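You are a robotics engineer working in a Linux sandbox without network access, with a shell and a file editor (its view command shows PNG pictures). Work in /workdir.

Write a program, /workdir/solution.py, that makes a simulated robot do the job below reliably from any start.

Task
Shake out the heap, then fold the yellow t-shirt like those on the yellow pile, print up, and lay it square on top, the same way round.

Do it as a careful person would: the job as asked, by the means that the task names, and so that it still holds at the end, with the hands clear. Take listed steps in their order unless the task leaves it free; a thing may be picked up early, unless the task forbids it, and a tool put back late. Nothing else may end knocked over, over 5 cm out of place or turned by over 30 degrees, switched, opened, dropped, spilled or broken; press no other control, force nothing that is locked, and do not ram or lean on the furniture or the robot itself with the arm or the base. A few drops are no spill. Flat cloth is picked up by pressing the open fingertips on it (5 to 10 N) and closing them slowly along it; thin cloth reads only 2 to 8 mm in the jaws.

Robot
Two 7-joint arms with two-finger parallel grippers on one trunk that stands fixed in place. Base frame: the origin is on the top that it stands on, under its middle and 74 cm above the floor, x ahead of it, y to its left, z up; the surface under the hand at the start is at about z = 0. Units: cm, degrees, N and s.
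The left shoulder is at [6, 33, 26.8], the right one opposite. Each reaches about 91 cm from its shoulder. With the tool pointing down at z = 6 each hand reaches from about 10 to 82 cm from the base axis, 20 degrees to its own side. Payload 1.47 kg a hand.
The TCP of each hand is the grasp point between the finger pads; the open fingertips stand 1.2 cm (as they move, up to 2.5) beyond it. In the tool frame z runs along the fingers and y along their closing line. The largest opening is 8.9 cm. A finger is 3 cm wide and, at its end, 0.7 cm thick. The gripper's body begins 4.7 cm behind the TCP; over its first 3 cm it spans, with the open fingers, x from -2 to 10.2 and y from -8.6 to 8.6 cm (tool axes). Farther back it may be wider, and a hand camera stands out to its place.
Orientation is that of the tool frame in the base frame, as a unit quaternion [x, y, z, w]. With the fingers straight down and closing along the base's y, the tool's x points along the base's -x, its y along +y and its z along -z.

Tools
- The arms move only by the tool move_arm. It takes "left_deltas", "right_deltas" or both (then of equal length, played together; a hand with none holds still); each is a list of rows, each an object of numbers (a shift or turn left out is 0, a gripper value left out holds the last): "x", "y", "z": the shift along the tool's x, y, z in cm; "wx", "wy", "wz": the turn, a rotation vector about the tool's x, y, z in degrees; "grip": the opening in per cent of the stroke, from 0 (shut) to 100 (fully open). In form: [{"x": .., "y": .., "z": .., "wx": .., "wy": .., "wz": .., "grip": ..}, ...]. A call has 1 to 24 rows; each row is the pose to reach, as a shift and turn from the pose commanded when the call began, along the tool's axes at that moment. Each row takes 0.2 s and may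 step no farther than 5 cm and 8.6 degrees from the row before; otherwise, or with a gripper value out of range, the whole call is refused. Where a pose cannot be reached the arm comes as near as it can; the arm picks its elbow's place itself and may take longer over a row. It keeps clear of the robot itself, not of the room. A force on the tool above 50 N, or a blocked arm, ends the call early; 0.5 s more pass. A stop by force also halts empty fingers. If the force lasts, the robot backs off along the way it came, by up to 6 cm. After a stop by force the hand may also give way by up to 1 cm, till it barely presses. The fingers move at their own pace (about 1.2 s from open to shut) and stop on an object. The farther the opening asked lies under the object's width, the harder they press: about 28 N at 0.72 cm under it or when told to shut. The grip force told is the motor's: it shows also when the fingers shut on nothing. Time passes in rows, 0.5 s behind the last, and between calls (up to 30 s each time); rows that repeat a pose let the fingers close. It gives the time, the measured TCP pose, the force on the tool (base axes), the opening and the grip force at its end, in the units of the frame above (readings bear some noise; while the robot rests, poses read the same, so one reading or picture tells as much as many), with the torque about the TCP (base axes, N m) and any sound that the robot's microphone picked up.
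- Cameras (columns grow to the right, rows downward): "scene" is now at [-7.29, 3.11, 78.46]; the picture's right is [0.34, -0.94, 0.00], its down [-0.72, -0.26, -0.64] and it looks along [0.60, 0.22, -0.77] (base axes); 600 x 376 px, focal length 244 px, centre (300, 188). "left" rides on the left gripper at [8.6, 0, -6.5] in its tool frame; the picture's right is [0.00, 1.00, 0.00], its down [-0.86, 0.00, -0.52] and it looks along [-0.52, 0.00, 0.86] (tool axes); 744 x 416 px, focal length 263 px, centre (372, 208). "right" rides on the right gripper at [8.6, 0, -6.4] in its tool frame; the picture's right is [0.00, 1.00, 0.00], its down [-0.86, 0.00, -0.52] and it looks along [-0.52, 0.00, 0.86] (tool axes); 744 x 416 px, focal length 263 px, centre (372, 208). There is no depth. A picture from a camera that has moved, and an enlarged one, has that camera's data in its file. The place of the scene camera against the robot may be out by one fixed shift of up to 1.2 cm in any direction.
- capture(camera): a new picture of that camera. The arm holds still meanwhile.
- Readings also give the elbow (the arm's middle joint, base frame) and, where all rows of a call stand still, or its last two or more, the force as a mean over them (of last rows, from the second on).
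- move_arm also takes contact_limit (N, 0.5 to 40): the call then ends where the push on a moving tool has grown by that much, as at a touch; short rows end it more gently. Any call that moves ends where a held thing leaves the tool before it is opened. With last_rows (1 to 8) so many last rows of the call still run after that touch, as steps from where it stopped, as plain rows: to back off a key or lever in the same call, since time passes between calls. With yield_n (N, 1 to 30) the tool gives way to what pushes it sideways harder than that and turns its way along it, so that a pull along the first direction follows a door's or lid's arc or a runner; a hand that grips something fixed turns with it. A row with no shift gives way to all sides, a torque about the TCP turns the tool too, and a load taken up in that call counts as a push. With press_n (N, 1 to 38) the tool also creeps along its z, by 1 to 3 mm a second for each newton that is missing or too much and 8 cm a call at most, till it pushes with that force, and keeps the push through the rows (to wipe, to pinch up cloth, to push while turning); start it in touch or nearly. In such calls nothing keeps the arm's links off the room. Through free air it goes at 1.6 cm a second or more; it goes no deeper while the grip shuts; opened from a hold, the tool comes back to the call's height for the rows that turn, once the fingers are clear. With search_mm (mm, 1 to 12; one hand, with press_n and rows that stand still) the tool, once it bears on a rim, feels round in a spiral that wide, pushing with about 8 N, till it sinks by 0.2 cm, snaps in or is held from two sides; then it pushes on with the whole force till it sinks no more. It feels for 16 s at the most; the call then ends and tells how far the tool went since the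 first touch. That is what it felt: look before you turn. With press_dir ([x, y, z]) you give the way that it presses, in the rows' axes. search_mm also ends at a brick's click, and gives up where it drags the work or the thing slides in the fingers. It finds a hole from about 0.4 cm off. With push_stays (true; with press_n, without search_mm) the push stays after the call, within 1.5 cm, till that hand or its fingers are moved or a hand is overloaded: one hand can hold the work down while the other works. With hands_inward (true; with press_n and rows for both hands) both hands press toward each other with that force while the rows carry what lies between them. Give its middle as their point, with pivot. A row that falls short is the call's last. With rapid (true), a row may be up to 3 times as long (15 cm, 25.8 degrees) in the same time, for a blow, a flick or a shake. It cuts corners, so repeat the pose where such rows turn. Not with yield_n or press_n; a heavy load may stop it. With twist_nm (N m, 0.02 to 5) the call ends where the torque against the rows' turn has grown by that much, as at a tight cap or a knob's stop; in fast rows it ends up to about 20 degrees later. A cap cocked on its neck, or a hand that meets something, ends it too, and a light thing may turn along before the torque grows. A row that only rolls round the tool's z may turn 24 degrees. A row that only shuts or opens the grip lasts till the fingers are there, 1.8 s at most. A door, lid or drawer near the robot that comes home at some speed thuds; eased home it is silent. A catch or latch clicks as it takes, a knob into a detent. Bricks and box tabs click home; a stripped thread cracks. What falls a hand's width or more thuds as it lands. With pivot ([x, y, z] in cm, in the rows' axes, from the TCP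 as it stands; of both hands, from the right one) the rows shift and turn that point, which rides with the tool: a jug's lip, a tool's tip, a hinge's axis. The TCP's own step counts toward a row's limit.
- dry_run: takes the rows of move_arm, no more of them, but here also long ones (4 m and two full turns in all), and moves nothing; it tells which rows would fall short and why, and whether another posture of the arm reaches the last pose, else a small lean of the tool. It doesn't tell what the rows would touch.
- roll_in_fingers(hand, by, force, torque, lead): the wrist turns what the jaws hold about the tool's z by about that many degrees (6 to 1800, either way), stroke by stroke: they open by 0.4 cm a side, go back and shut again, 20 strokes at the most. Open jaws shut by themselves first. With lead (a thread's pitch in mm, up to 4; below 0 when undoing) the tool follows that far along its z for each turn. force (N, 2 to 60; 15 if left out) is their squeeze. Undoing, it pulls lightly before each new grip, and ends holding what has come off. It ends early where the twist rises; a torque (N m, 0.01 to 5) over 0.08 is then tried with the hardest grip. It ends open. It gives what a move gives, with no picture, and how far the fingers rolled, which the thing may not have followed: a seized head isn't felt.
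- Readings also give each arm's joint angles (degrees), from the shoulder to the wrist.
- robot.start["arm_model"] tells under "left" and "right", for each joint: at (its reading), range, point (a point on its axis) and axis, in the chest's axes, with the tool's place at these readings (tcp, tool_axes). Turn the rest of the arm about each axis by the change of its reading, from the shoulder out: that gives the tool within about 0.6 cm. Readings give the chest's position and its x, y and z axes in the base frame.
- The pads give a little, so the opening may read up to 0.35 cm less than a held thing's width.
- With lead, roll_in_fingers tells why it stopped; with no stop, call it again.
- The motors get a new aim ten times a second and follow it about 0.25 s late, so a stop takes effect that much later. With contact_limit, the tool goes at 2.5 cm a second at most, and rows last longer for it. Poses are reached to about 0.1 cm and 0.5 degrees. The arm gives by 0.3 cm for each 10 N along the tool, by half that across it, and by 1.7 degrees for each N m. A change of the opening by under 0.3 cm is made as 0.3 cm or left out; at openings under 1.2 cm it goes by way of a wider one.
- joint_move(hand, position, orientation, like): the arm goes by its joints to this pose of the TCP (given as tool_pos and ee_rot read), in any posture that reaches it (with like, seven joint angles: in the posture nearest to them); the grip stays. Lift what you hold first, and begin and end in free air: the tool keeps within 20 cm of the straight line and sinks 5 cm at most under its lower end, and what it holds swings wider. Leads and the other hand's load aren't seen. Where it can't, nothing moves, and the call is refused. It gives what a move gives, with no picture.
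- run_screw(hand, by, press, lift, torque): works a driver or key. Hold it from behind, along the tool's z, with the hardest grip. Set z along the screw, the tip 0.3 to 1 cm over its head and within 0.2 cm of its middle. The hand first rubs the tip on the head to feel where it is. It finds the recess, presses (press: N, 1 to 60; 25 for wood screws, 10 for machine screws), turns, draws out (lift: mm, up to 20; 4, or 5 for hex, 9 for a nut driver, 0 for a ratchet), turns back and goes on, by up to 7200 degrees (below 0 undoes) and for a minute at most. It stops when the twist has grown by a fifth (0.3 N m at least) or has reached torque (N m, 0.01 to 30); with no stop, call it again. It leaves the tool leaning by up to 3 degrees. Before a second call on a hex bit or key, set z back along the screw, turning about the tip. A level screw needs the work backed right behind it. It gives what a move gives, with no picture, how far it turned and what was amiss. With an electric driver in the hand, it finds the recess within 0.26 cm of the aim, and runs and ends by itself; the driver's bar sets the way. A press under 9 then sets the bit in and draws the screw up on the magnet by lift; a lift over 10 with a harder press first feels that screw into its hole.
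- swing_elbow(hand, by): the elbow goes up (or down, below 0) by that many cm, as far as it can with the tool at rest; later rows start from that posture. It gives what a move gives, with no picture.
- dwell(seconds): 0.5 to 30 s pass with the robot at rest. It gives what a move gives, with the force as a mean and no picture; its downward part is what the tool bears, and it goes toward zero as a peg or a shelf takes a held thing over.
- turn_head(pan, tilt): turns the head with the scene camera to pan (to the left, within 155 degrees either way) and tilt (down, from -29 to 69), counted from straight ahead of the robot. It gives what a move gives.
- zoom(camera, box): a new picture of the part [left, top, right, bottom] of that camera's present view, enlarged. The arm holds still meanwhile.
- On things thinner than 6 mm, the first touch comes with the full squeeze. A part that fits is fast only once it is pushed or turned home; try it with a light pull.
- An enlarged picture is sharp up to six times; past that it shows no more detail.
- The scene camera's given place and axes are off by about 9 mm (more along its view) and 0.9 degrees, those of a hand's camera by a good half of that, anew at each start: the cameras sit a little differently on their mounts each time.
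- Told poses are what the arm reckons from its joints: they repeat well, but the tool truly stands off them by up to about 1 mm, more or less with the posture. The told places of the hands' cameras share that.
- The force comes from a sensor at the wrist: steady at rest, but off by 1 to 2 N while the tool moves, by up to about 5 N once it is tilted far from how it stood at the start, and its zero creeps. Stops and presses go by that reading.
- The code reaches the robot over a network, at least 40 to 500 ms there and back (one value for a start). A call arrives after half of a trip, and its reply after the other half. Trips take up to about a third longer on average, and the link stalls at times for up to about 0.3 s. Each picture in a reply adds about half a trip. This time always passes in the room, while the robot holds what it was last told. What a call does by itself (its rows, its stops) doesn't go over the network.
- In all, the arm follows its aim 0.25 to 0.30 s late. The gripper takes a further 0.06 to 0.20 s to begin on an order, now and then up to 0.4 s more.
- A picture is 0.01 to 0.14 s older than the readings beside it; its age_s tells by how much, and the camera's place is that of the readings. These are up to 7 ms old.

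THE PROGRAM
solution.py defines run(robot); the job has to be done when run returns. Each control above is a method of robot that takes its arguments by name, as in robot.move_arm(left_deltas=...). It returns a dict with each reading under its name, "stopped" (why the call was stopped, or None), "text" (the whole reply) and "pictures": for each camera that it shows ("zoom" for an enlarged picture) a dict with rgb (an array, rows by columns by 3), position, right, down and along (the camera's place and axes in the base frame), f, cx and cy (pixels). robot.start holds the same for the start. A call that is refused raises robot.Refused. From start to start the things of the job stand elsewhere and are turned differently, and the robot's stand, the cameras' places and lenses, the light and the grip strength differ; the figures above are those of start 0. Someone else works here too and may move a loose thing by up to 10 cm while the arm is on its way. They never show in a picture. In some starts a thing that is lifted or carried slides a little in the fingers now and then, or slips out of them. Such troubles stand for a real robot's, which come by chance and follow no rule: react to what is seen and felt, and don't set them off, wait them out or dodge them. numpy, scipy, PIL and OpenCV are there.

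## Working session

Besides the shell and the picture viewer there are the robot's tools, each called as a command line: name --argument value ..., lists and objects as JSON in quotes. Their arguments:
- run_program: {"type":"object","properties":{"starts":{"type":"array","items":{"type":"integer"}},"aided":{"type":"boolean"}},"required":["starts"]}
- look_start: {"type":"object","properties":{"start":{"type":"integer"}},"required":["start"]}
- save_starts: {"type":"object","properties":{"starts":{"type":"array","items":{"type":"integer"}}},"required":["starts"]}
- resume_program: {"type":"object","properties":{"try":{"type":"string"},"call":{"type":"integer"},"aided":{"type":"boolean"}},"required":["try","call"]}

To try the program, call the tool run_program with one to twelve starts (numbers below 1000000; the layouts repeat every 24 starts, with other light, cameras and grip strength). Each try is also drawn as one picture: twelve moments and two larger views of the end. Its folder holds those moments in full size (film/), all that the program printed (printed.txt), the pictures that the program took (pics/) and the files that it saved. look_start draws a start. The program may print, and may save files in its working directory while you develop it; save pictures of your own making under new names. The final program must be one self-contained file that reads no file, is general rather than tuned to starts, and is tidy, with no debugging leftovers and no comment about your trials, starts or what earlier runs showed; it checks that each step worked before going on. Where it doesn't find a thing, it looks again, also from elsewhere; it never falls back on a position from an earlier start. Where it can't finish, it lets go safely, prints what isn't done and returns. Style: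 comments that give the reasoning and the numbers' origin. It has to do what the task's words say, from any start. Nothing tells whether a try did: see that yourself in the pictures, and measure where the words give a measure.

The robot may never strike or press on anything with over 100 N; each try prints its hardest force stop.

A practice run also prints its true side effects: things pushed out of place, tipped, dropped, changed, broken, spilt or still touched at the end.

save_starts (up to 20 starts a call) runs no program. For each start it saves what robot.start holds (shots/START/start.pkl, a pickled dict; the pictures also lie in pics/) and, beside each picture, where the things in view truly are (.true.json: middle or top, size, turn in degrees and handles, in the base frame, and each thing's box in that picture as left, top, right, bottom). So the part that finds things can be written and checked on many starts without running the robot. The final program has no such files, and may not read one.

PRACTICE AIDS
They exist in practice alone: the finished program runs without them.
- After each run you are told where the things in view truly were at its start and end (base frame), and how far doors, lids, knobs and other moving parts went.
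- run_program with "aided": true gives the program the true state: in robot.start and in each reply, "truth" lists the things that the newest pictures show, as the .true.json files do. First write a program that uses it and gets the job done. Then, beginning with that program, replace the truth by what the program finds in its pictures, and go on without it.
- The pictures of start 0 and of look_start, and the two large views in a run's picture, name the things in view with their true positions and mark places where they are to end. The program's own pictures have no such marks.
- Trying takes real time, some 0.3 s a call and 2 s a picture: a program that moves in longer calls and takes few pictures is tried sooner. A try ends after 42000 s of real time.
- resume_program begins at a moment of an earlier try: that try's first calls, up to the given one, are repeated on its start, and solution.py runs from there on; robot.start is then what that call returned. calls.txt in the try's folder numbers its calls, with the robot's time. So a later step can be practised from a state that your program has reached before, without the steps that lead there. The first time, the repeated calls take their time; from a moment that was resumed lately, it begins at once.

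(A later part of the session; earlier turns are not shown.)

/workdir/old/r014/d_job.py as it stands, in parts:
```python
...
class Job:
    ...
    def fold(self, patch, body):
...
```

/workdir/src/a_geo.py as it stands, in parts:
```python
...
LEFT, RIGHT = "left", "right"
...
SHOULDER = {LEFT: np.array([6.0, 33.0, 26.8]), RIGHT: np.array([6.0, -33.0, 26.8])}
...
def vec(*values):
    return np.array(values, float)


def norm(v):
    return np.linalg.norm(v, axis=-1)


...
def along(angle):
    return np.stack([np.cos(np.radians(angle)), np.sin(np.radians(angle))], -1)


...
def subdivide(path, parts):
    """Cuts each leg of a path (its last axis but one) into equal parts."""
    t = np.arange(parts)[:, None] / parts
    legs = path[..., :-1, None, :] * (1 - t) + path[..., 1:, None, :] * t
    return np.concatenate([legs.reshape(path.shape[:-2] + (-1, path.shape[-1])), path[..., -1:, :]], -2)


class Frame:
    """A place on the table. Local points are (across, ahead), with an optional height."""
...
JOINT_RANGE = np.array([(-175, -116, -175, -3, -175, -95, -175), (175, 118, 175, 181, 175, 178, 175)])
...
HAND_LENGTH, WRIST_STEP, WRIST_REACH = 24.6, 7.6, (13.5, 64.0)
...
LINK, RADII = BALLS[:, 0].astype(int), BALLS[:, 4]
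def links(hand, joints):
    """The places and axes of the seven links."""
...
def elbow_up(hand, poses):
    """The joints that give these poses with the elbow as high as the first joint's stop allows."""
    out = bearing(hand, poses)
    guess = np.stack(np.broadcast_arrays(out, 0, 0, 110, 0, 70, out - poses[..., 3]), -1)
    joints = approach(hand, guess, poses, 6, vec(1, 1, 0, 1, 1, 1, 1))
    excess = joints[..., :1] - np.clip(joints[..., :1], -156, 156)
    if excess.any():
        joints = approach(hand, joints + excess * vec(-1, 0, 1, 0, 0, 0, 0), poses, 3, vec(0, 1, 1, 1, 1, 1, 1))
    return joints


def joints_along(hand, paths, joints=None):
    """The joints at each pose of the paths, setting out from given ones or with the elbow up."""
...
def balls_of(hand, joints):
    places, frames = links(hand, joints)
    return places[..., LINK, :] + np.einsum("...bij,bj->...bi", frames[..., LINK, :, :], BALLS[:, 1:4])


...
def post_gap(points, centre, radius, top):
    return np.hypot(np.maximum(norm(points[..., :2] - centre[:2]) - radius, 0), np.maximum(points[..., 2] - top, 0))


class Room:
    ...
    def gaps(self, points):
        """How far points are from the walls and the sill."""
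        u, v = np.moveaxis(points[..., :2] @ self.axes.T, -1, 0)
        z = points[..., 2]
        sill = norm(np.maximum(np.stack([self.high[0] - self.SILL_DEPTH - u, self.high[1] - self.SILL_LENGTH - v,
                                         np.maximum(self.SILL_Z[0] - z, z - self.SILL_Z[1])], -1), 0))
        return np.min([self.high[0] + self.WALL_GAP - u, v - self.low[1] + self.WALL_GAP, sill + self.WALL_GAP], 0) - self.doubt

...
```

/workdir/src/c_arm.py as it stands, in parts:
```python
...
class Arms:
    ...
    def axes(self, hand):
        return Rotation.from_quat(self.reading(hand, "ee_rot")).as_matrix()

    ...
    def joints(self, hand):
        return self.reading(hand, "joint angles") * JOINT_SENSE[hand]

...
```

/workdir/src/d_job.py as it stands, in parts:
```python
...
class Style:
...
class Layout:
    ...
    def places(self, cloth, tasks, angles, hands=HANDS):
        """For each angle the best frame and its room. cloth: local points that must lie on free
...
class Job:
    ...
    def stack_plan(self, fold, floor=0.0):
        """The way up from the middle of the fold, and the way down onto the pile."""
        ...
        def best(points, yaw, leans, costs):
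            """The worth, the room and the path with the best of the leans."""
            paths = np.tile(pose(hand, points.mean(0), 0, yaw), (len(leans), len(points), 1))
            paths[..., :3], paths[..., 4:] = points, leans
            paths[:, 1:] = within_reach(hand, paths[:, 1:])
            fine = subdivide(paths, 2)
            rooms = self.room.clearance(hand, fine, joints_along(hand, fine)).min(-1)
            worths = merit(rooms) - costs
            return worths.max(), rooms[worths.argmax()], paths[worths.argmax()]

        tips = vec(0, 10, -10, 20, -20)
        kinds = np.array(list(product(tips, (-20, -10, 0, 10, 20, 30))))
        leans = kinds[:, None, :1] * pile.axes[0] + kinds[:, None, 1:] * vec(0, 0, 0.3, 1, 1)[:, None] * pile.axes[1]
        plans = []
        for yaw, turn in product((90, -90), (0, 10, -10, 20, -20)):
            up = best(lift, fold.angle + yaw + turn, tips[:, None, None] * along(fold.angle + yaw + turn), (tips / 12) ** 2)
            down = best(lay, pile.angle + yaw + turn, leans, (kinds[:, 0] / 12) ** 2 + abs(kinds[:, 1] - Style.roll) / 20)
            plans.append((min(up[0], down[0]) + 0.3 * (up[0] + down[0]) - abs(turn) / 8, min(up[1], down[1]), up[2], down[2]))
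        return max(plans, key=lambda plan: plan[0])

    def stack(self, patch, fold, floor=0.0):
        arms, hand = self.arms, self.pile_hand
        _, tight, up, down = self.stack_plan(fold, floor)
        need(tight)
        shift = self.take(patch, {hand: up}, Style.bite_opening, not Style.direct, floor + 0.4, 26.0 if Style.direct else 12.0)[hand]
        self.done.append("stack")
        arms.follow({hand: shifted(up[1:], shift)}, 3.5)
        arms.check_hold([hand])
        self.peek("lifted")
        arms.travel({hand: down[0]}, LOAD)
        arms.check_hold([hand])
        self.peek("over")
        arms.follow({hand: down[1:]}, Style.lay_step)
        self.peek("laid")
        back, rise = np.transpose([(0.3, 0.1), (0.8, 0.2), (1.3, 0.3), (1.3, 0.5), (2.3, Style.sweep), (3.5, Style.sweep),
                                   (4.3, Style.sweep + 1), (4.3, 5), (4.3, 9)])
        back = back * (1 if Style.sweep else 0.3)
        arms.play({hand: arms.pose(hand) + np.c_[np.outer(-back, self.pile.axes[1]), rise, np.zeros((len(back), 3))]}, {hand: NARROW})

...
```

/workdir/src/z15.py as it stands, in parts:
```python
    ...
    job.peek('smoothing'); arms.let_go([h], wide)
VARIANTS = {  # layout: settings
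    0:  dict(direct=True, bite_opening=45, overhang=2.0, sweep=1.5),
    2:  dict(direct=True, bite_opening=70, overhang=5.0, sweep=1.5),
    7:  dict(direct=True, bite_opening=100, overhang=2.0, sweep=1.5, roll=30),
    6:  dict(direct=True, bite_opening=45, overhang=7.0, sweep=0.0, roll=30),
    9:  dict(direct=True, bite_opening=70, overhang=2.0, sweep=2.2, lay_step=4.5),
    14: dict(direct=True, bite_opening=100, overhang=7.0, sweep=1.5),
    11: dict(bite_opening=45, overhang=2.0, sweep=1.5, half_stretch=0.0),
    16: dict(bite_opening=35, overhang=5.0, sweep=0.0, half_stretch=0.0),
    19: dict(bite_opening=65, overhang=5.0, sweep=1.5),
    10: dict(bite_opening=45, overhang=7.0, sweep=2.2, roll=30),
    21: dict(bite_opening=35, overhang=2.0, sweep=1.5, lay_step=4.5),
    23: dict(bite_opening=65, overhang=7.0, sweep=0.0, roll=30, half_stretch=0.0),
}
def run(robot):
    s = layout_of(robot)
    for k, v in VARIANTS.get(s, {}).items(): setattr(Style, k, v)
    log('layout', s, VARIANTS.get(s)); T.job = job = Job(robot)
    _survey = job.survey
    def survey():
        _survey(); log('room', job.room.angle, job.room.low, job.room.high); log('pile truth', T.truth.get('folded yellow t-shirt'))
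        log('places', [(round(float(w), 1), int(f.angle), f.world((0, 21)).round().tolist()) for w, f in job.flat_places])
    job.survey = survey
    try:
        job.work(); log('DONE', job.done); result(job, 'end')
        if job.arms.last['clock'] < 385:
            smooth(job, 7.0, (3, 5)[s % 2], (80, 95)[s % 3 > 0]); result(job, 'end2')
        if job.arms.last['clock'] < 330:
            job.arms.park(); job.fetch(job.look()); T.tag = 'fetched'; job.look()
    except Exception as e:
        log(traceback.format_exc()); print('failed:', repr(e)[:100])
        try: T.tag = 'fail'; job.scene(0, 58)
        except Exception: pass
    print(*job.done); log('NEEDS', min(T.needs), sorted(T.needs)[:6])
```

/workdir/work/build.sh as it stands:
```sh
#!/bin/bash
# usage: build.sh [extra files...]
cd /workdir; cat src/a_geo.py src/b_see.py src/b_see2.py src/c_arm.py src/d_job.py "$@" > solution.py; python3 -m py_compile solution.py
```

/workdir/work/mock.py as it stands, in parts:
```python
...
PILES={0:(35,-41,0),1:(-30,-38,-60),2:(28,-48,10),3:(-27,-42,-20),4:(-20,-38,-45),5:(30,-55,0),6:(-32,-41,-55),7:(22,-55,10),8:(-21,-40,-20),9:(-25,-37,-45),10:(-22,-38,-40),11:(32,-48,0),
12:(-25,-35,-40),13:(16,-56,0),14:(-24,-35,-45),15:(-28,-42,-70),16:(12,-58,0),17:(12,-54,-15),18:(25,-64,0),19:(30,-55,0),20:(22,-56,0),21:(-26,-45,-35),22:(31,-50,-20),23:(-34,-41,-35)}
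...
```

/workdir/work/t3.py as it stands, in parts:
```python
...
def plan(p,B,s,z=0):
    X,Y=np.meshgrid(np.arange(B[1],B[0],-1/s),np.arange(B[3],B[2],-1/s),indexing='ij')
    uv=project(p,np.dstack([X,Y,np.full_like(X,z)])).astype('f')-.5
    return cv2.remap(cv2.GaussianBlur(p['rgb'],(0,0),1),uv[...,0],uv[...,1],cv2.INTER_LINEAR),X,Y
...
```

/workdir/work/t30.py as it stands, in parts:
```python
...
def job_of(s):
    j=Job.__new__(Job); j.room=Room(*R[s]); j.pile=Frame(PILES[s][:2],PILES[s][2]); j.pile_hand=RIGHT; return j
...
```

```bash
cd /workdir && cat work/t30.py && cat work/mock.py && cat work/all.sh work/why.sh && time python3 work/t30.py
```

```text
exec(open('/workdir/work/view.py').read()); exec(open('/workdir/src/d_job.py').read())
src=open('/workdir/work/mock.py').read(); exec(src[src.index('PILES={'):src.index('def al(')])
if not os.path.exists('work/rooms24.pkl'):
    R={}
    for s in range(24):
        m=find_room(list(pickle.load(open(f'shots/{s}/start.pkl','rb'))['pictures'].values())); R[s]=(m.angle,m.low,m.high)
    pickle.dump(R,open('work/rooms24.pkl','wb'))
R=pickle.load(open('work/rooms24.pkl','rb'))
def job_of(s):
    j=Job.__new__(Job); j.room=Room(*R[s]); j.pile=Frame(PILES[s][:2],PILES[s][2]); j.pile_hand=RIGHT; return j
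if __name__=='__main__' and len(sys.argv)==1:
  for s in range(24):
    j=job_of(s); out=[]
    for oh,roll in ((0,0),(2,0),(5,0),(2,30)):
        Style.overhang,Style.roll=oh,roll
        w,r,up,down=j.stack_plan(Frame((35,-5),0)); l=down[-1,4:]@j.pile.axes.T
        out.append(f'{r:5.1f} turn{wrap(down[0,3]-j.pile.angle):5.0f} lean {l[0]:3.0f} {l[1]:3.0f}')
    print(f'{s:2d}',' | '.join(out))
"""Kinematic stand-in with a scripted cloth, to find crashes and planning dead ends."""
import sys, os, pickle, time, shutil, numpy as np, cv2
from scipy.spatial.transform import Rotation as Rot
PILES={0:(35,-41,0),1:(-30,-38,-60),2:(28,-48,10),3:(-27,-42,-20),4:(-20,-38,-45),5:(30,-55,0),6:(-32,-41,-55),7:(22,-55,10),8:(-21,-40,-20),9:(-25,-37,-45),10:(-22,-38,-40),11:(32,-48,0),
12:(-25,-35,-40),13:(16,-56,0),14:(-24,-35,-45),15:(-28,-42,-70),16:(12,-58,0),17:(12,-54,-15),18:(25,-64,0),19:(30,-55,0),20:(22,-56,0),21:(-26,-45,-35),22:(31,-50,-20),23:(-34,-41,-35)}
PILES.update({0:(34.1,-38.3,1),1:(-31.4,-39.1,-59),12:(-23.5,-36.6,-37),13:(19,-55.4,-10),15:(-27.7,-41.2,-76),17:(14.4,-61.2,-14),18:(26.1,-59.9,3),22:(32.2,-58.7,-24),3:(-26.8,-44.1,-26),4:(-18.6,-39.1,-44),5:(32.6,-60.4,16),8:(-19.8,-39.2,-30)})
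PILES.update({6:(-30.3,-41.2,-58),9:(-24,-37.3,-49),10:(-20.7,-38.9,-47),14:(-24.3,-34.5,-46),21:(-26.8,-44.2,-46),23:(-31.8,-40,-30),16:(11.4,-56.7,-5),2:(30,-48,10),7:(22,-55,0),11:(32,-48,5),19:(30,-60,10),20:(24,-58,0)})
PINK={0:(58,-46),2:(58,-43),5:(58,-56),7:(54,-52),11:(58,-44),13:(45,-50),16:(45,-50),17:(47,-54),18:(60,-58),19:(60,-55),20:(55,-52),22:(58,-50)}
def al(a): return np.array([np.cos(np.radians(a)),np.sin(np.radians(a))])
def W(o,a,P): P=np.array(P,float); return o+P[...,:1]*al(a-90)+P[...,1:]*al(a)
def hd(v): return np.degrees(np.arctan2(v[1],v[0]))
HALF=[(15,0),(15,22),(16.5,23.5),(22,31),(14,39),(5,42)]
TEE=HALF+[(-x,y) for x,y in HALF[::-1]]
def circ(c,r): return np.array([c+r*al(a) for a in range(0,360,20)])
class Refused(Exception): pass
class Mock:
    Refused=Refused
    def __init__(s,start,seed=0):
        s.rng=np.random.default_rng(seed+start); s.start=dict(pickle.load(open(f'/workdir/shots/{start}/start.pkl','rb'))); d=s.start
        s.p={h:np.array(d[h+'_tool_pos'],float) for h in('left','right')}; s.R={h:Rot.from_quat(d[h+'_ee_rot']).as_matrix() for h in s.p}
        s.q={h:np.array(d[h+'_joint angles'])*M.JOINT_SENSE[h] for h in s.p}; s.room=M.find_room(list(d['pictures'].values())); s.worst=(99,''); s.fz={h:0 for h in s.p}; s.swings=0
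        s.w={h:8.9 for h in s.p}; s.held={h:False for h in s.p}; s.clock=0; s.pan,s.tilt=d['head pan, tilt']; s.f=d['pictures']['scene']['f']; s.vel={h:np.array([1.,0]) for h in s.p}
        c=np.array(M.HEAPS[start]); a=s.rng.uniform(0,360); s.pile=PILES[start]; s.pink=np.array(PINK.get(start,(-2,-62)),float)
        s.set(c,a,[(11,0),(6,6),(4,11),(-5,8),(-10,6),(-9,-5),(0,-11),(7,-7)],None); s.stage=0; s.maxstep=0; s.tr=[]
        d['truth']=s.truth()
    def set(s,o,a,poly,green,corners=None,neck=(0,0),z=0.5):
        s.o,s.a,s.z=o,a,z; s.poly=W(o,a,poly); s.green=None if green is None else W(o,a,green)
        s.corners=W(o,a,corners if corners is not None else [(1,1),(2,2),(3,3),(4,1)]); s.neck=W(o,a,neck)
    def truth(s):
        return [dict(name='yellow t-shirt',centre=[*s.o,1],own_corners=[[*c,0.1] for c in s.corners.round(1).tolist()],neck=[*s.neck.round(1).tolist(),0.1],lies_open=0,top_z=1,corners=[[*c,0.1] for c in s.corners.round(1).tolist()]),dict(name='folded yellow t-shirt',centre=[*s.pile[:2],3.1],yaw=s.pile[2]-90)]
    def reply(s,**k):
        r=dict(stopped=None,text='',clock=round(s.clock,1),pictures={},truth=s.truth())
        both=all(s.held.values()); v=s.p['left']-s.p['right']; pull=max(np.linalg.norm(v)-getattr(s,'taut',99),0)*0.8 if both else 0
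        for h in s.p:
            r.update({h+'_tool_pos':s.p[h].round(2).tolist(),h+'_ee_rot':Rot.from_matrix(s.R[h]).as_quat().round(3).tolist(),h+'_force':(v/np.linalg.norm(v)*pull*(-1 if h=='left' else 1)).round(1).tolist()[:2]+[s.fz[h]],
                      h+'_gripper_width':0.35 if s.held[h] else round(s.w[h],2),h+'_elbow':M.links(h,s.q[h])[0][3].tolist(),h+'_joint angles':(s.q[h]*M.JOINT_SENSE[h]).round(1).tolist()})
        r.update(k); return r
    def move_arm(s,left_deltas=None,right_deltas=None,rapid=False,press_n=None,**k):
        was=dict(s.held); n=0; rel={}
        for h,rows in (('left',left_deltas),('right',right_deltas)):
            if not rows: continue
            if not 1<=len(rows)<=24 or (n and n!=len(rows)): raise Refused('rows')
            n=len(rows); p0,R0=s.p[h].copy(),s.R[h].copy()
            for r in rows:
                assert all(type(v) is float for v in r.values()),r
                p=p0+R0@[r.get(c,0) for c in 'xyz']; R=R0@Rot.from_rotvec([r.get('w'+c,0) for c in 'xyz'],degrees=True).as_matrix()
                m=3 if rapid else 1; turn=np.degrees(Rot.from_matrix(s.R[h].T@R).magnitude())
                if np.linalg.norm(p-s.p[h])>5*m-0.1 or turn>8.6*m-0.1: raise Refused(f'step {np.linalg.norm(p-s.p[h])} {turn}')
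                if np.linalg.norm((p-s.p[h])[:2])>1: s.vel[h]=(p-s.p[h])[:2]
                P0,P1=M.pose_of(h,s.p[h],s.R[h],s.q[h][6]),M.pose_of(h,p,R,s.q[h][6]); P1[3]=P0[3]+M.wrap(P1[3]-P0[3]); s.q[h]=M.joints_along(h,P0+np.array([[.33],[.67],[1]])*(P1-P0),s.q[h])[-1]
                s.worst=min(s.worst,(round(float(s.room.clearance(h,P1,s.q[h])),1),f'{h} {M.T.tag} {M.T.n+1}')); s.fz[h]=7 if press_n else 0
                s.p[h],s.R[h]=p,R
                assert p[2]>2.0,('too low',p)
                if 'grip' in r:
                    if not 0<=r['grip']<=100: raise Refused('grip')
                    s.w[h]=r['grip']*0.089
                    if r['grip']>10 and s.held[h]: s.held[h]=False; rel[h]=p
            if press_n: s.p[h][2]=min(s.p[h][2]-0.1,2.7+s.z*(s.z>3)); s.held[h]=s.w[h]<0.1; s.taut=np.linalg.norm(s.p['left']-s.p['right'])+s.rng.uniform(0,5); s.lifted=False
            if s.held[h] and s.p[h][2]>40: s.lifted=True
        s.clock+=0.2*n+0.6+(1.2 if press_n else 0)
        one=[h for h in s.p if s.held[h]]
        if len(one)==1 and s.stage<2 and s.lifted and s.p[one[0]][2]<14:
            s.lifted=False; h=one[0]; s.set(s.p[h][:2].copy(),hd(-s.vel[h]),[(0,0),(8,20),(7,34),(s.rng.uniform(-5,5),s.rng.uniform(38,46)),(-8,30)],None)
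        if len(rel)==2:
            tag=M.T.tag; o=(rel['left']+rel['right'])[:2]/2; a=hd(-s.vel['left']-s.vel['right'])+s.rng.normal(0,2); k=s.rng.choice([-1,1])
            TEE=np.r_[M.HALF_PATTERN,M.HALF_PATTERN[::-1]*(-1,1)]
            if tag.startswith(('shake_out','by_diag')):
                A,B=M.HEM_CORNER*(k,1),M.SLEEVE_TIP*(-k,1); f=M.Frame((A+B)/2,hd(B-A)+90); L=f.local(M.PATTERN.points); L[:,1]=abs(L[:,1]); L[:,0]*=s.rng.choice([-1,1])
                im=np.zeros((400,400),np.uint8); im[tuple(np.round(L*4+200).astype(int).T)]=1; im=cv2.morphologyEx(im,cv2.MORPH_CLOSE,np.ones((3,3),np.uint8))
                c=max(cv2.findContours(im,0,1)[0],key=len)[::3,0,::-1]; s.up=s.rng.random()<0.5
                s.set(o,a,(c-200)/4,L[np.argmin(np.linalg.norm(M.PATTERN.points-M.PRINT_MIDDLE,axis=1))] if s.up else None); s.stage=3
            elif tag.startswith('by_sleeves'): s.set(o+31.5*al(a)+s.rng.normal(0,0.7,2),a+180,np.minimum(TEE,(99,33)),None); s.up=s.rng.random()<0.6
            elif tag.startswith('by_hem'): s.set(o-1.5*al(a)+s.rng.normal(0,0.7,2),a,TEE,(0,29) if s.up else None); s.stage=4; s.up=True
            elif tag.startswith('fold'):
                s.stage+=1
                if s.stage==5: s.set(s.o,s.a,np.minimum(TEE,(9.0,99)),(0,29))
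                if s.stage==6: s.set(s.o,s.a,np.clip(TEE,(-9,-99),(9,99)),(0,29))
                if s.stage==7: s.set(s.o,s.a,[(9.3,21),(9.3,43),(-9.3,43),(-9.3,21)],(0,28.5),z=1.5)
        if len(rel)==1 and s.stage>=6 and M.T.tag.startswith('stack'): s.set(np.array(s.pile[:2],float),s.pile[2],[(9.5,10.5),(-9.5,10.5),(-9.5,-10.5),(9.5,-10.5)],(0,-3.5),z=6)
        if len(rel)==1 and M.T.tag.startswith('set_down'): s.set(list(rel.values())[0][:2],0,[(11,0),(6,6),(4,11),(-5,8),(-10,6),(-9,-5),(0,-11),(7,-7)],None); s.stage=0
        return s.reply()
    def turn_head(s,pan,tilt):
        if abs(pan)>155 or not -29<=tilt<=69: raise Refused('head')
        s.pan,s.tilt=pan,tilt; s.clock+=1.3; return s.reply()
    def dry_run(s,**k): return {}
    def dwell(s,seconds): s.clock+=seconds; return s.reply()
    def swing_elbow(s,hand,by):
        P=M.pose_of(hand,s.p[hand],s.R[hand],s.q[hand][6]); q=s.q[hand]
        for _ in range(150):
            c=M.approach(hand,q+2*np.r_[np.eye(7)[[0,2]],-np.eye(7)[[0,2]]],np.tile(P,(4,1)),3); c=c[((c>M.JOINT_RANGE[0]+3)&(c<M.JOINT_RANGE[1]-3)).all(1)]
            if not len(c): break
            z=M.links(hand,c)[0][:,3,2]
            if z.max()<M.links(hand,q)[0][3,2]+1e-3: break
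            q=c[z.argmax()]
        s.q[hand]=q; s.clock+=1.5; s.swings+=1; return s.reply()
    def joint_move(s,hand,position,orientation,like):
        q=np.array(like)*M.JOINT_SENSE[hand]; Q=s.q[hand]+np.linspace(0,1,9)[:,None]*(q-s.q[hand]); pl,fr=M.links(hand,Q); tcp=pl[:,6]+M.HAND_LENGTH*fr[:,6,:,2]
        s.worst=min(s.worst,(round(float((s.room.gaps(M.balls_of(hand,Q))-M.RADII).min()),1),f'{hand} jm {M.T.n+1}')); s.maxstep=max(s.maxstep,round(float(np.linalg.norm(tcp-np.linspace(tcp[0],tcp[-1],9),axis=1).max()),1))
        assert np.linalg.norm(tcp[-1]-position)<1.5,(tcp[-1],position); s.clock+=0.8+abs(q-s.q[hand]).max()/60; s.q[hand]=q; s.p[hand]=np.array(position); s.R[hand]=Rot.from_quat(orientation).as_matrix(); s.swings+=1; return s.reply()
    def cam(s,c):
        if c=='scene':
            a=np.r_[al(s.pan)*np.cos(np.radians(s.tilt)),-np.sin(np.radians(s.tilt))]; r=np.r_[al(s.pan-90),0]
            return dict(position=np.r_[-7.7*al(s.pan),78],right=r,down=np.cross(a,r),along=a,f=s.f,cx=300,cy=188),(600,376)
        R=s.R[c]; return dict(position=s.p[c]+R@[8.6,0,-6.5],right=R@[0,1,0],down=R@[-.857,0,-.515],along=R@[-.515,0,.857],f=263,cx=372,cy=208),(744,416)
    def draw(s,p,size):
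        im=np.full((size[1],size[0],3),(125,125,118),np.uint8); u,v=np.meshgrid(np.arange(size[0])+.5,np.arange(size[1])+.5); uv=np.dstack([u,v]); o=np.array(s.pile[:2],float); a=s.pile[2]
        for P,z,col in [(circ(s.pink,8),1,(150,70,90)),(W(o,a,[(9.5,10.5),(-9.5,10.5),(-9.5,-10.5),(9.5,-10.5)]),4.1,(170,125,30)),(circ(W(o,a,(0,-3.5)),2.5),4.1,(50,85,55)),(s.poly,s.z,(170,125,30))]+([] if s.green is None else [(circ(s.green,2.5),s.z,(50,85,55))]):
            D=M.resample(P,0.5); D=np.c_[D,np.full(len(D),z)]; ok=(D-p['position'])@p['along']>3
            if ok.sum()>3: cv2.fillPoly(im,[np.round((M.project(p,D[ok]).clip(-5000,5000)-.5)*16).astype(np.int32)],col,shift=4)
        return dict(p,rgb=im)
    def capture(s,camera): s.clock+=0.15; return s.reply(pictures={camera:s.draw(*s.cam(camera))})
    def zoom(s,camera,box):
        p,size=s.cam(camera); assert all(type(b) is int for b in box); k=min(size[0]/(box[2]-box[0]),size[1]/(box[3]-box[1])); c=np.array([box[0]+box[2],box[1]+box[3]])/2
        p.update(f=p['f']*k,cx=(p['cx']-c[0])*k+size[0]/2,cy=(p['cy']-c[1])*k+size[1]/2); return s.reply(pictures={'zoom':s.draw(p,size)})
if __name__=='__main__':
    import importlib.util
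    for start in map(int,sys.argv[1:]):
        d=f'/tmp/mock/{start}'; shutil.rmtree(d,ignore_errors=True); os.makedirs(d); os.chdir(d)
        spec=importlib.util.spec_from_file_location('sol','/workdir/solution.py'); M=importlib.util.module_from_spec(spec); spec.loader.exec_module(M)
        t=time.time(); m=Mock(start); print('---',start); M.run(m)
        print('   clock',round(m.clock),'cpu',round(time.time()-t),'swings',m.swings,'dev',m.maxstep,'worst',m.worst)
#!/bin/bash
cd /workdir; export OMP_NUM_THREADS=1
python3 work/mock.py $(seq 0 11) > /tmp/m1.txt 2>&1 &  python3 work/mock.py $(seq 12 23) > /tmp/m2.txt 2>&1; wait
cat /tmp/m1.txt /tmp/m2.txt | grep -v "at call" | cut -c1-160 | tr '\n' '|' | sed 's/---/\n/g'
#!/bin/bash
for s in "$@"; do echo == $s; grep "^room\|FLAT\|SHIRT" /tmp/mock/$s/log.txt | cut -c1-60 | tr '\n' ' ' | cut -c1-400; echo; grep -v "pic\|realign" /tmp/mock/$s/log.txt | grep -B4 -m1 "TROUBLE" | sed 's/F \[[^]]*\]//g' | cut -c1-260; grep -A22 Traceback /tmp/mock/$s/log.txt | grep ", in " | tr '\n' ' ' | sed 's/File "[^"]*", //g'; echo; done
 0   4.8 turn   90 lean  -0 -20 |   4.8 turn   90 lean  -0 -20 |   4.8 turn   90 lean  -0 -20 |   4.8 turn   90 lean  -0 -20
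 1   3.8 turn   90 lean   0   0 |   3.2 turn   90 lean   0   0 |   2.4 turn   90 lean   0   0 |   3.2 turn   90 lean   0  30
 2   3.2 turn   90 lean -10  -0 |   3.2 turn   90 lean -10  -0 |   3.2 turn   90 lean -10  -0 |   1.6 turn   90 lean -12  22
 3   1.3 turn  -90 lean -20 -10 |  -0.3 turn  -90 lean -20   0 |  -2.7 turn   90 lean -20   0 |  -0.3 turn   90 lean -20  10
 4  -1.4 turn   90 lean -20   0 |  -2.5 turn   90 lean -20   0 |  -4.0 turn  -90 lean -20   0 |  -2.5 turn   90 lean -20  30
 5   3.4 turn   90 lean   0   0 |   3.5 turn   90 lean   0   0 |   3.5 turn   90 lean   0   0 |   3.6 turn  -90 lean   0  30
 6   3.5 turn   90 lean   0   0 |   3.5 turn   90 lean   0   0 |   3.5 turn   90 lean   0   0 |   3.5 turn   90 lean  -0  30
 7   3.8 turn   90 lean -10  -0 |   3.8 turn   90 lean -10  -0 |   3.8 turn   90 lean -10  -0 |   2.9 turn  -90 lean -10  30
 8  -2.4 turn  -90 lean -20  -0 |  -3.7 turn   90 lean -20  -0 |  -4.8 turn  -90 lean -10  -0 |  -3.7 turn   90 lean -20  20
 9   2.8 turn  -90 lean -20   0 |   2.5 turn  -90 lean -20   0 |   0.9 turn  -90 lean -20   0 |   2.5 turn  -90 lean -20  30
10  -1.1 turn   90 lean -20  -0 |  -2.2 turn   90 lean -20  -0 |  -3.9 turn   90 lean -20  -0 |  -2.2 turn   90 lean -20  30
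11   3.4 turn   90 lean   0 -10 |   3.4 turn   90 lean   0 -10 |   3.4 turn   90 lean   0 -10 |   1.6 turn   90 lean -15  16
12   1.0 turn   90 lean -20 -20 |  -0.3 turn   90 lean -20   0 |  -2.3 turn   90 lean -20   0 |  -0.3 turn   90 lean -20   0
13  -1.9 turn  -70 lean  -0 -20 |  -1.9 turn  -70 lean  -0 -20 |  -1.9 turn  -70 lean  -0 -20 |  -1.9 turn  -70 lean  -9  26
14   0.9 turn  -90 lean -10   0 |   2.5 turn   90 lean -20   0 |   1.0 turn   90 lean -20   0 |   2.5 turn   90 lean -20  30
15   2.0 turn  -90 lean   0   0 |   1.0 turn  -90 lean   0   0 |   1.4 turn -110 lean   0   0 |   1.0 turn  -90 lean   0  30
16  -0.7 turn -110 lean -10   0 |  -0.7 turn -110 lean -10   0 |  -0.7 turn -110 lean -10   0 |  -0.7 turn -110 lean  -0  30
17   2.9 turn  -90 lean   0   0 |   3.0 turn   90 lean   0   0 |   3.0 turn   90 lean   0   0 |   2.3 turn  -90 lean  -0  30
18   5.1 turn   90 lean   0   0 |   5.1 turn   90 lean   0   0 |   5.1 turn   90 lean   0   0 |   3.8 turn  -90 lean   0  30
19   5.1 turn   90 lean   0   0 |   5.1 turn   90 lean   0   0 |   5.2 turn   90 lean   0   0 |   5.6 turn  -90 lean   0  30
20   3.3 turn   90 lean   0   0 |   3.3 turn   90 lean   0   0 |   3.3 turn   90 lean   0   0 |   2.6 turn  -90 lean -10  30
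21   3.4 turn  -90 lean -10   0 |   2.5 turn  -90 lean -10   0 |   3.4 turn  -90 lean -20   0 |   2.5 turn   90 lean -10  30
22   4.6 turn   90 lean   0   0 |   4.6 turn   90 lean   0   0 |   3.8 turn   90 lean   0   0 |   2.6 turn   90 lean -14  21
23   2.9 turn  -90 lean   0   0 |   3.1 turn   90 lean -10  -0 |   1.3 turn   90 lean -10  10 |   3.1 turn   90 lean -10  30
real	0m18.402s
user	0m17.833s
sys	0m0.047s
```

```bash
cd /workdir && cat > work/t31.py <<'EOF'
import sys
exec(open('/workdir/work/t30.py').read().split("if __name__")[0])
def parts(room,hand,poses,joints):
    balls,(places,frames)=balls_of(hand,joints),links(hand,joints)
    tcp=places[...,6,:]+HAND_LENGTH*frames[...,6,:,2]
    own=np.where(LINK==6,post_gap(balls,SHOULDER[hand],6,33),99)-RADII
    mast=np.minimum(post_gap(balls,vec(0,0),2.5,90),post_gap(balls,vec(3,0),4.5,10))-RADII
    wall=room.gaps(balls)-RADII
    stops=np.minimum(joints-JOINT_RANGE[0],JOINT_RANGE[1]-joints)
    return f'own {own.min():.1f}(b{own.argmin()}) mast {mast.min():.1f} wall {wall.min():.1f}(b{wall.argmin()}) stop {stops.min():.0f}(j{stops.argmin()+1}) j6 {joints[5]:.0f} miss {norm(tcp-poses[:3]):.1f} q {np.round(joints).astype(int).tolist()}'
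if __name__=='__main__':
  for s in map(int,sys.argv[1:]):
    j=job_of(s); Style.overhang,Style.roll=2,0
    w,r,up,down=j.stack_plan(Frame((35,-5),0)); print('==',s,PILES[s],round(r,1),j.room.angle,j.room.low,j.room.high)
    q=joints_along(RIGHT,subdivide(down,2))[::2]
    for p,qq in zip(down,q): print(np.round(p).astype(int).tolist(),parts(j.room,RIGHT,p,qq))
EOF
python3 work/t31.py 4 8 10 3 12 13 16 0
```

```text
== 4 (-18.6, -39.1, -44) -2.5 -44.5 [-26. -70.] [54. 50.]
[-8, -49, 30, 46, 14, 14] own 9.4(b19) mast 31.0 wall -2.2(b3) stop 19(j1) j6 112 miss 0.0 q [156, -60, 45, 132, 25, 112, 138]
[-9, -48, 25, 46, 14, 14] own 7.6(b19) mast 31.0 wall -2.5(b3) stop 20(j1) j6 105 miss 0.0 q [155, -60, 48, 139, 26, 105, 137]
[-18, -40, 19, 46, 14, 14] own 11.6(b19) mast 30.0 wall 1.3(b3) stop 34(j1) j6 83 miss 0.0 q [141, -48, 54, 146, 22, 83, 127]
[-23, -35, 10, 46, 14, 14] own 16.6(b19) mast 28.0 wall 8.3(b2) stop 32(j4) j6 59 miss 0.0 q [120, -30, 72, 149, 18, 59, 128]
[-25, -33, 8, 46, 14, 14] own 18.6(b19) mast 26.5 wall 11.1(b2) stop 33(j4) j6 53 miss 0.0 q [107, -24, 83, 148, 14, 53, 130]
== 8 (-19.8, -39.2, -30) -3.7 -44.5 [-25. -57.] [55. 63.]
[-7, -47, 30, 60, 10, 17] own 7.4(b19) mast 31.0 wall -3.3(b3) stop 19(j1) j6 113 miss 0.0 q [156, -68, 42, 136, 22, 113, 119]
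[-9, -46, 25, 60, 10, 17] own 6.0(b19) mast 31.0 wall -3.7(b3) stop 20(j1) j6 106 miss 0.0 q [155, -69, 46, 143, 25, 106, 118]
[-19, -40, 19, 60, 10, 17] own 13.6(b19) mast 29.7 wall 0.0(b3) stop 35(j4) j6 82 miss 0.0 q [138, -54, 57, 146, 25, 82, 111]
[-25, -36, 10, 60, 10, 17] own 19.8(b19) mast 27.5 wall -0.5(b11) stop 34(j4) j6 59 miss 0.0 q [115, -38, 80, 147, 26, 59, 111]
[-27, -35, 8, 60, 10, 17] own 22.0(b19) mast 26.1 wall -1.1(b11) stop 37(j4) j6 53 miss 0.0 q [104, -35, 90, 144, 25, 53, 111]
== 10 (-20.7, -38.9, -47) -2.2 -46.0 [-28. -68.] [52. 52.]
[-11, -50, 30, 43, 15, 14] own 11.2(b19) mast 31.0 wall -2.1(b3) stop 19(j1) j6 108 miss 0.0 q [156, -52, 46, 130, 23, 108, 144]
[-12, -48, 25, 43, 15, 14] own 9.7(b19) mast 31.0 wall -2.2(b3) stop 20(j1) j6 101 miss 0.0 q [155, -52, 48, 137, 24, 101, 143]
[-20, -40, 19, 43, 15, 14] own 13.5(b19) mast 30.0 wall 2.4(b3) stop 34(j1) j6 80 miss 0.0 q [141, -38, 53, 143, 17, 80, 134]
[-25, -35, 10, 43, 15, 14] own 18.3(b19) mast 27.8 wall 9.6(b2) stop 35(j7) j6 57 miss 0.1 q [120, -18, 70, 146, 6, 57, 140]
[-26, -33, 8, 43, 15, 14] own 20.2(b19) mast 21.6 wall 11.8(b11) stop 26(j7) j6 53 miss 0.1 q [101, -5, 86, 144, -9, 53, 149]
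== 3 (-26.8, -44.1, -26) -0.3 -45.5 [-27. -68.] [53. 52.]
[-13, -51, 30, 244, 9, 18] own 17.8(b17) mast 31.0 wall -0.3(b3) stop 19(j1) j6 102 miss 0.0 q [156, -49, 49, 127, 19, 102, -52]
[-15, -50, 25, 244, 9, 18] own 18.5(b17) mast 30.9 wall -0.1(b3) stop 21(j1) j6 94 miss 0.0 q [154, -48, 53, 133, 21, 94, -53]
[-26, -45, 19, 244, 9, 18] own 24.1(b15) mast 29.3 wall 4.5(b11) stop 42(j1) j6 74 miss 0.0 q [133, -31, 67, 133, 13, 74, -55]
[-32, -41, 10, 244, 9, 18] own 28.7(b15) mast 24.4 wall 2.1(b11) stop 50(j4) j6 57 miss 0.3 q [89, -21, 109, 131, 6, 57, -52]
[-34, -40, 8, 244, 9, 18] own 30.6(b15) mast 23.2 wall 1.3(b11) stop 53(j4) j6 54 miss 0.0 q [79, -27, 116, 128, 11, 54, -57]
== 12 (-23.5, -36.6, -37) -0.3 -44.5 [-26. -58.] [54. 62.]
[-12, -46, 30, 53, 12, 16] own 9.8(b19) mast 31.0 wall -0.3(b3) stop 19(j1) j6 105 miss 0.0 q [156, -54, 42, 134, 18, 105, 130]
[-13, -44, 25, 53, 12, 16] own 9.0(b19) mast 31.0 wall -0.2(b3) stop 20(j1) j6 97 miss 0.0 q [155, -53, 45, 140, 19, 97, 129]
[-23, -37, 19, 53, 12, 16] own 16.7(b19) mast 29.7 wall 1.2(b11) stop 37(j1) j6 75 miss 0.0 q [138, -35, 53, 142, 13, 75, 125]
[-28, -33, 10, 53, 12, 16] own 22.8(b19) mast 23.8 wall 0.4(b11) stop 37(j7) j6 54 miss 0.2 q [111, -9, 77, 141, -7, 54, 138]
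[-30, -32, 8, 53, 12, 16] own 24.9(b19) mast 15.0 wall -0.0(b11) stop 21(j7) j6 56 miss 0.1 q [123, 10, 62, 138, -29, 56, 154]
== 13 (19, -55.4, -10) -1.9 0.0 [-22. -74.] [58. 46.]
[34, -58, 30, -80, 0, 0] own 26.3(b21) mast 18.5 wall 5.2(b19) stop 55(j4) j6 75 miss 0.0 q [-42, -21, 0, 126, 0, 75, 38]
[32, -58, 25, -80, 0, 0] own 23.3(b21) mast 17.8 wall 5.5(b19) stop 46(j4) j6 68 miss 0.0 q [-43, -23, -1, 135, 0, 68, 37]
[20, -56, 19, -80, -6, 1] own 14.1(b21) mast 14.5 wall 7.4(b19) stop 27(j4) j6 67 miss 0.0 q [-48, -36, -6, 154, -8, 67, 31]
[13, -54, 10, -80, -20, 3] own 11.3(b21) mast 17.5 wall 8.4(b19) stop 17(j4) j6 58 miss 0.0 q [-54, -27, -5, 164, -20, 58, 35]
[11, -54, 8, -80, -20, 3] own 9.7(b21) mast 18.1 wall 8.8(b19) stop 12(j4) j6 53 miss 0.0 q [-57, -26, -7, 169, -24, 53, 34]
== 16 (11.4, -56.7, -5) -0.7 1.0 [-21. -75.] [59. 45.]
[26, -58, 30, -115, 1, 10] own 20.9(b16) mast 17.9 wall 5.3(b19) stop 53(j4) j6 84 miss 0.0 q [-56, -24, 0, 128, 6, 84, 58]
[24, -58, 25, -115, 1, 10] own 19.6(b16) mast 17.5 wall 5.6(b19) stop 44(j4) j6 78 miss 0.0 q [-57, -26, -1, 137, 6, 78, 56]
[13, -57, 19, -115, 1, 10] own 14.3(b21) mast 13.6 wall 6.8(b19) stop 28(j4) j6 72 miss 0.0 q [-64, -36, -12, 153, -3, 72, 43]
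[5, -56, 10, -115, 1, 10] own 12.0(b21) mast 15.7 wall 7.5(b19) stop 16(j4) j6 54 miss 0.0 q [-72, -30, -22, 165, -12, 54, 33]
[3, -56, 8, -115, 1, 10] own 11.7(b21) mast 16.9 wall 7.8(b19) stop 15(j4) j6 49 miss 0.0 q [-74, -26, -26, 166, -15, 49, 29]
== 0 (34.1, -38.3, 1) 4.8 0.0 [ -6. -69.] [74. 51.]
[49, -38, 30, 91, 0, 0] own 30.8(b15) mast 18.4 wall 18.5(b16) stop 66(j4) j6 74 miss 0.0 q [-7, -9, 0, 115, 0, 74, -98]
[47, -38, 25, 91, 0, 0] own 28.7(b15) mast 18.4 wall 20.5(b16) stop 56(j4) j6 67 miss 0.0 q [-7, -12, 0, 125, 0, 67, -98]
[35, -38, 19, 91, -6, 0] own 17.8(b15) mast 18.5 wall 20.8(b9) stop 33(j4) j6 65 miss 0.0 q [-8, -27, -1, 148, -2, 65, -99]
[28, -38, 10, 91, -20, 0] own 12.4(b15) mast 18.5 wall 20.7(b9) stop 23(j4) j6 61 miss 0.0 q [-9, -19, -1, 158, -5, 61, -98]
[26, -38, 8, 91, -20, 0] own 10.0(b15) mast 18.6 wall 20.6(b9) stop 17(j4) j6 57 miss 0.0 q [-10, -21, -2, 164, -6, 57, -98]
```

```bash
cd /workdir && python3 - <<'EOF'
import re
s=open('src/d_job.py').read()
old=s[s.index("        tips = vec(0, 10, -10, 20, -20)\n"):s.index("    def stack(self, patch")]
new='''        # The tool is tipped about the closing line alike at both ends, so the packet hangs straight.
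        rolls = np.array(list(product((0, 20, 40), (-20, 0, 15, 30))))
        pitch = rolls @ np.array([(1, 1, 0.5, 0, 0), (0, 0, 0.5, 1, 1)])
        plans = []
        for yaw, turn, tip in product((90, -90), (0, 12, -12), (0, 10, -10, 20, -20)):
            up = best(lift, fold.angle + yaw + turn, tip * along(fold.angle + yaw + turn)[None, None], 0)
            down = best(lay, pile.angle + yaw + turn, tip * along(pile.angle + yaw + turn) + pitch[..., None] * pile.axes[1],
                        abs(rolls - Style.roll).sum(1) / 30)
            plans.append((min(up[0], down[0]) + 0.3 * (up[0] + down[0]) - abs(turn) / 8 - (tip / 12) ** 2,
                          min(up[1], down[1]), up[2], down[2]))
        return max(plans, key=lambda plan: plan[0])

'''
s=s.replace(old,new); open('src/d_job.py','w').write(s)
s=open('work/t30.py').read()
s=s.replace("Frame((35,-5),0)","Frame((27,-5),0)").replace("l=down[-1,4:]@j.pile.axes.T","l=down[-1,4:]@j.pile.axes.T; l0=down[0,4:]@j.pile.axes.T").replace("{l[1]:3.0f}'","{l0[1]:3.0f} {l[1]:3.0f}'").replace("((0,0),(2,0),(5,0),(2,30))","((2,0),(5,0),(2,30))")
open('work/t30.py','w').write(s)
EOF
time python3 work/t30.py; sed -i 's/-156, 156/-163, 163/' src/a_geo.py;  python3 work/t30.py | grep -E "^ ?(1|3|4|8|9|10|12|14|15|21|23) "
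```

```text
 0   4.8 turn   90 lean  -0   0 -20 |   4.8 turn   90 lean  -0   0 -20 |   4.8 turn   90 lean  -0  20 -20
 1   3.2 turn   90 lean   0   0   0 |   2.4 turn   90 lean   0   0   0 |   5.3 turn   90 lean   0  20  30
 2   3.2 turn   90 lean -10   0   0 |   3.2 turn   90 lean -10   0   0 |   1.6 turn  -90 lean -12  20  22
 3   3.9 turn   90 lean -10  20   0 |   5.3 turn   90 lean   0  40   0 |   5.2 turn   90 lean  -0  40  30
 4   3.0 turn   90 lean   0  40   0 |   3.2 turn   90 lean -10  40   0 |   3.0 turn   90 lean  -0  40  30
 5   3.5 turn   90 lean   0   0   0 |   3.5 turn   90 lean   0   0   0 |   3.6 turn  -90 lean   0  20  30
 6   4.6 turn   90 lean   0   0   0 |   3.8 turn   90 lean   0   0   0 |   5.3 turn   90 lean  -0  20  30
 7   3.8 turn   90 lean -10   0   0 |   3.8 turn   90 lean -10   0   0 |   3.1 turn  -90 lean -10  20  30
 8   5.1 turn   90 lean   0  40   0 |   3.0 turn   90 lean   0  40   0 |   3.5 turn   90 lean   0  40  30
 9   3.9 turn   90 lean -10  20   0 |   4.7 turn   90 lean   0  40   0 |   5.3 turn   90 lean   0  40  30
10   2.5 turn   90 lean   0  40   0 |   2.9 turn   90 lean -10  40  -0 |   2.5 turn   90 lean   0  40  30
11   3.4 turn   90 lean -10  -0  -0 |   3.4 turn   90 lean -10  -0  -0 |   1.7 turn   90 lean -15  20  16
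12   3.6 turn   90 lean -10  20   0 |   5.3 turn   90 lean   0  40   0 |   5.3 turn   90 lean  -0  40  30
13   3.1 turn   90 lean  -0   0 -20 |   3.1 turn   90 lean  -0   0 -20 |   3.0 turn   90 lean  -0  20 -20
14   2.9 turn  -90 lean   0  20   0 |   3.5 turn   90 lean -10  20   0 |   5.3 turn   90 lean  -0  40  30
15   3.3 turn  -90 lean   0  40   0 |   3.8 turn  102 lean   0  20   0 |   3.3 turn  -90 lean   0  40  30
16   3.9 turn  -90 lean -10   0   0 |   3.9 turn  -90 lean -10   0   0 |   2.8 turn  -90 lean  -0  40  30
17   3.0 turn   90 lean   0   0   0 |   3.0 turn   90 lean   0   0   0 |   2.8 turn  -90 lean  -0  40  30
18   5.1 turn   90 lean   0   0   0 |   5.1 turn   90 lean   0   0   0 |   4.1 turn  -90 lean   0  20  30
19   5.1 turn   90 lean   0   0   0 |   5.2 turn   90 lean   0   0   0 |   5.6 turn  -90 lean   0  20  30
20   3.3 turn   90 lean   0   0   0 |   3.3 turn   90 lean   0   0   0 |   2.3 turn  -90 lean   0  40  30
21   3.8 turn   90 lean   0  20   0 |   3.1 turn   90 lean -10  20   0 |   3.8 turn   90 lean  -0  20  30
22   4.6 turn   90 lean   0   0   0 |   3.8 turn   90 lean   0   0   0 |   2.9 turn  -90 lean -14  40  21
23   3.6 turn   90 lean -10   0   0 |   5.3 turn   90 lean   0  20   0 |   5.3 turn   90 lean   0  20  30
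 1   3.0 turn   90 lean   0   0   0 |   3.0 turn  -90 lean   0   0   0 |   3.0 turn   90 lean   0  20  30
 3   3.0 turn   90 lean   0  20   0 |   3.0 turn   90 lean -10  20   0 |   3.0 turn   90 lean  -0  40  30
 4   3.0 turn   90 lean   0  40   0 |   2.5 turn  -90 lean   0  40   0 |   3.0 turn   90 lean  -0  40  30
 8   3.0 turn   90 lean   0  40   0 |   3.0 turn   90 lean   0  40   0 |   3.0 turn   90 lean   0  40  30
 9   3.0 turn   90 lean   0  20   0 |   3.0 turn   90 lean -10  20   0 |   3.0 turn   90 lean   0  40  30
10   3.0 turn   90 lean   0  40   0 |   3.0 turn   90 lean -10  40  -0 |   3.0 turn   90 lean   0  40  30
12   3.0 turn   90 lean   0  20   0 |   3.0 turn   90 lean -10  20   0 |   3.0 turn   90 lean  -0  40  30
14   3.0 turn   90 lean   0  20   0 |   2.7 turn   90 lean   0  20   0 |   3.0 turn   90 lean  -0  20  30
15   3.0 turn  -90 lean  10  20   0 |   3.0 turn  102 lean   0  20   0 |   3.0 turn  -90 lean   0  40  30
21   3.0 turn   90 lean -10   0   0 |   3.0 turn   90 lean -10   0   0 |   3.0 turn   90 lean  -0  40  30
23   3.0 turn   90 lean   0   0   0 |   3.0 turn   90 lean -10   0   0 |   3.0 turn   90 lean   0  20  30
real	0m30.909s
user	0m30.674s
sys	0m0.043s
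```

```bash
cd /workdir && sed -i 's/-163, 163/-156, 156/' src/a_geo.py && python3 - <<'EOF'
s=open('src/z15.py').read()
a=s.index("VARIANTS = {"); b=s.index("def run(robot)")
s=s[:a]+'''VARIANTS = {  # layout: settings
    0:  dict(direct=True, bite_opening=45, overhang=2.0, sweep=1.5),
    2:  dict(direct=True, bite_opening=70, overhang=2.0, sweep=1.5),
    7:  dict(direct=True, bite_opening=100, overhang=2.0, sweep=1.5, roll=30),
    6:  dict(direct=True, bite_opening=45, overhang=5.0, sweep=0.0, roll=30),
    9:  dict(direct=True, bite_opening=70, overhang=0.0, sweep=2.2, lay_step=4.5),
    14: dict(direct=True, bite_opening=100, overhang=5.0, sweep=1.5),
    11: dict(bite_opening=45, overhang=2.0, sweep=1.5, half_stretch=0.0),
    16: dict(bite_opening=35, overhang=5.0, sweep=0.0, half_stretch=0.0),
    19: dict(bite_opening=65, overhang=5.0, sweep=1.5),
    10: dict(bite_opening=45, overhang=2.0, sweep=2.2, roll=30),
    21: dict(bite_opening=35, overhang=2.0, sweep=1.5, lay_step=4.5),
    23: dict(bite_opening=65, overhang=5.0, sweep=0.0, roll=30, half_stretch=0.0),
}
'''+s[b:]
open('src/z15.py','w').write(s)
EOF
work/build.sh src/y_log.py src/z15.py && time work/all.sh
```

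```text
 0|end top 1|end2 top 1||   clock 264 cpu 26 swings 8 dev 11.8 worst (2.2, 'right stack 159')|
 1|trying again: there is no room for the arms there|trying again: there is no room for the arms there|failed: RuntimeError('too long')||   clock 358 cpu 38 swings 16 dev 13.2 worst (-2.7, 'right shake_out-trai 123')|
 2|end top 1|end2 top 1||   clock 265 cpu 26 swings 10 dev 10.0 worst (0.7, 'left by_sleeves-spre 83')|
 3|trying again: there is no room for the arms there|trying again: there is no room for the arms there|trying again: there is no room for the arms there|trying again: there is no room for the arms there|trying again: there is no room for the arms there|failed: RuntimeError('too many troubles')||   clock 184 cpu 25 swings 11 dev 12.5 worst (-8.0, 'right recover 55')|
 4|end top 1|end2 top 1||   clock 325 cpu 30 swings 27 dev 13.5 worst (-0.4, 'right fetch 217')|
 5|failed: Trouble('the yellow pile was not found')||Traceback (most recent call last):|  File "/workdir/work/mock.py", line 120, in <module>|    t=time.time(); m=Mock(start); print('
',start); M.run(m)|                                                      ~~~~~^^^|  File "/workdir/solution.py", line 1716, in run|    print(*job.done); log('NEEDS', min(T.needs), sorted(T.needs)[:6])|                                   ~~~^^^^^^^^^|ValueError: min() iterable argument is empty|
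 12|end top 1|end2 top 1||   clock 300 cpu 30 swings 20 dev 12.5 worst (-1.6, 'right set_down 215')|
 13|failed: Trouble('the yellow pile was not found')||Traceback (most recent call last):|  File "/workdir/work/mock.py", line 120, in <module>|    t=time.time(); m=Mock(start); print('
',start); M.run(m)|                                                      ~~~~~^^^|  File "/workdir/solution.py", line 1716, in run|    print(*job.done); log('NEEDS', min(T.needs), sorted(T.needs)[:6])|                                   ~~~^^^^^^^^^|ValueError: min() iterable argument is empty|
real	2m25.582s
user	2m52.577s
sys	0m1.929s
```

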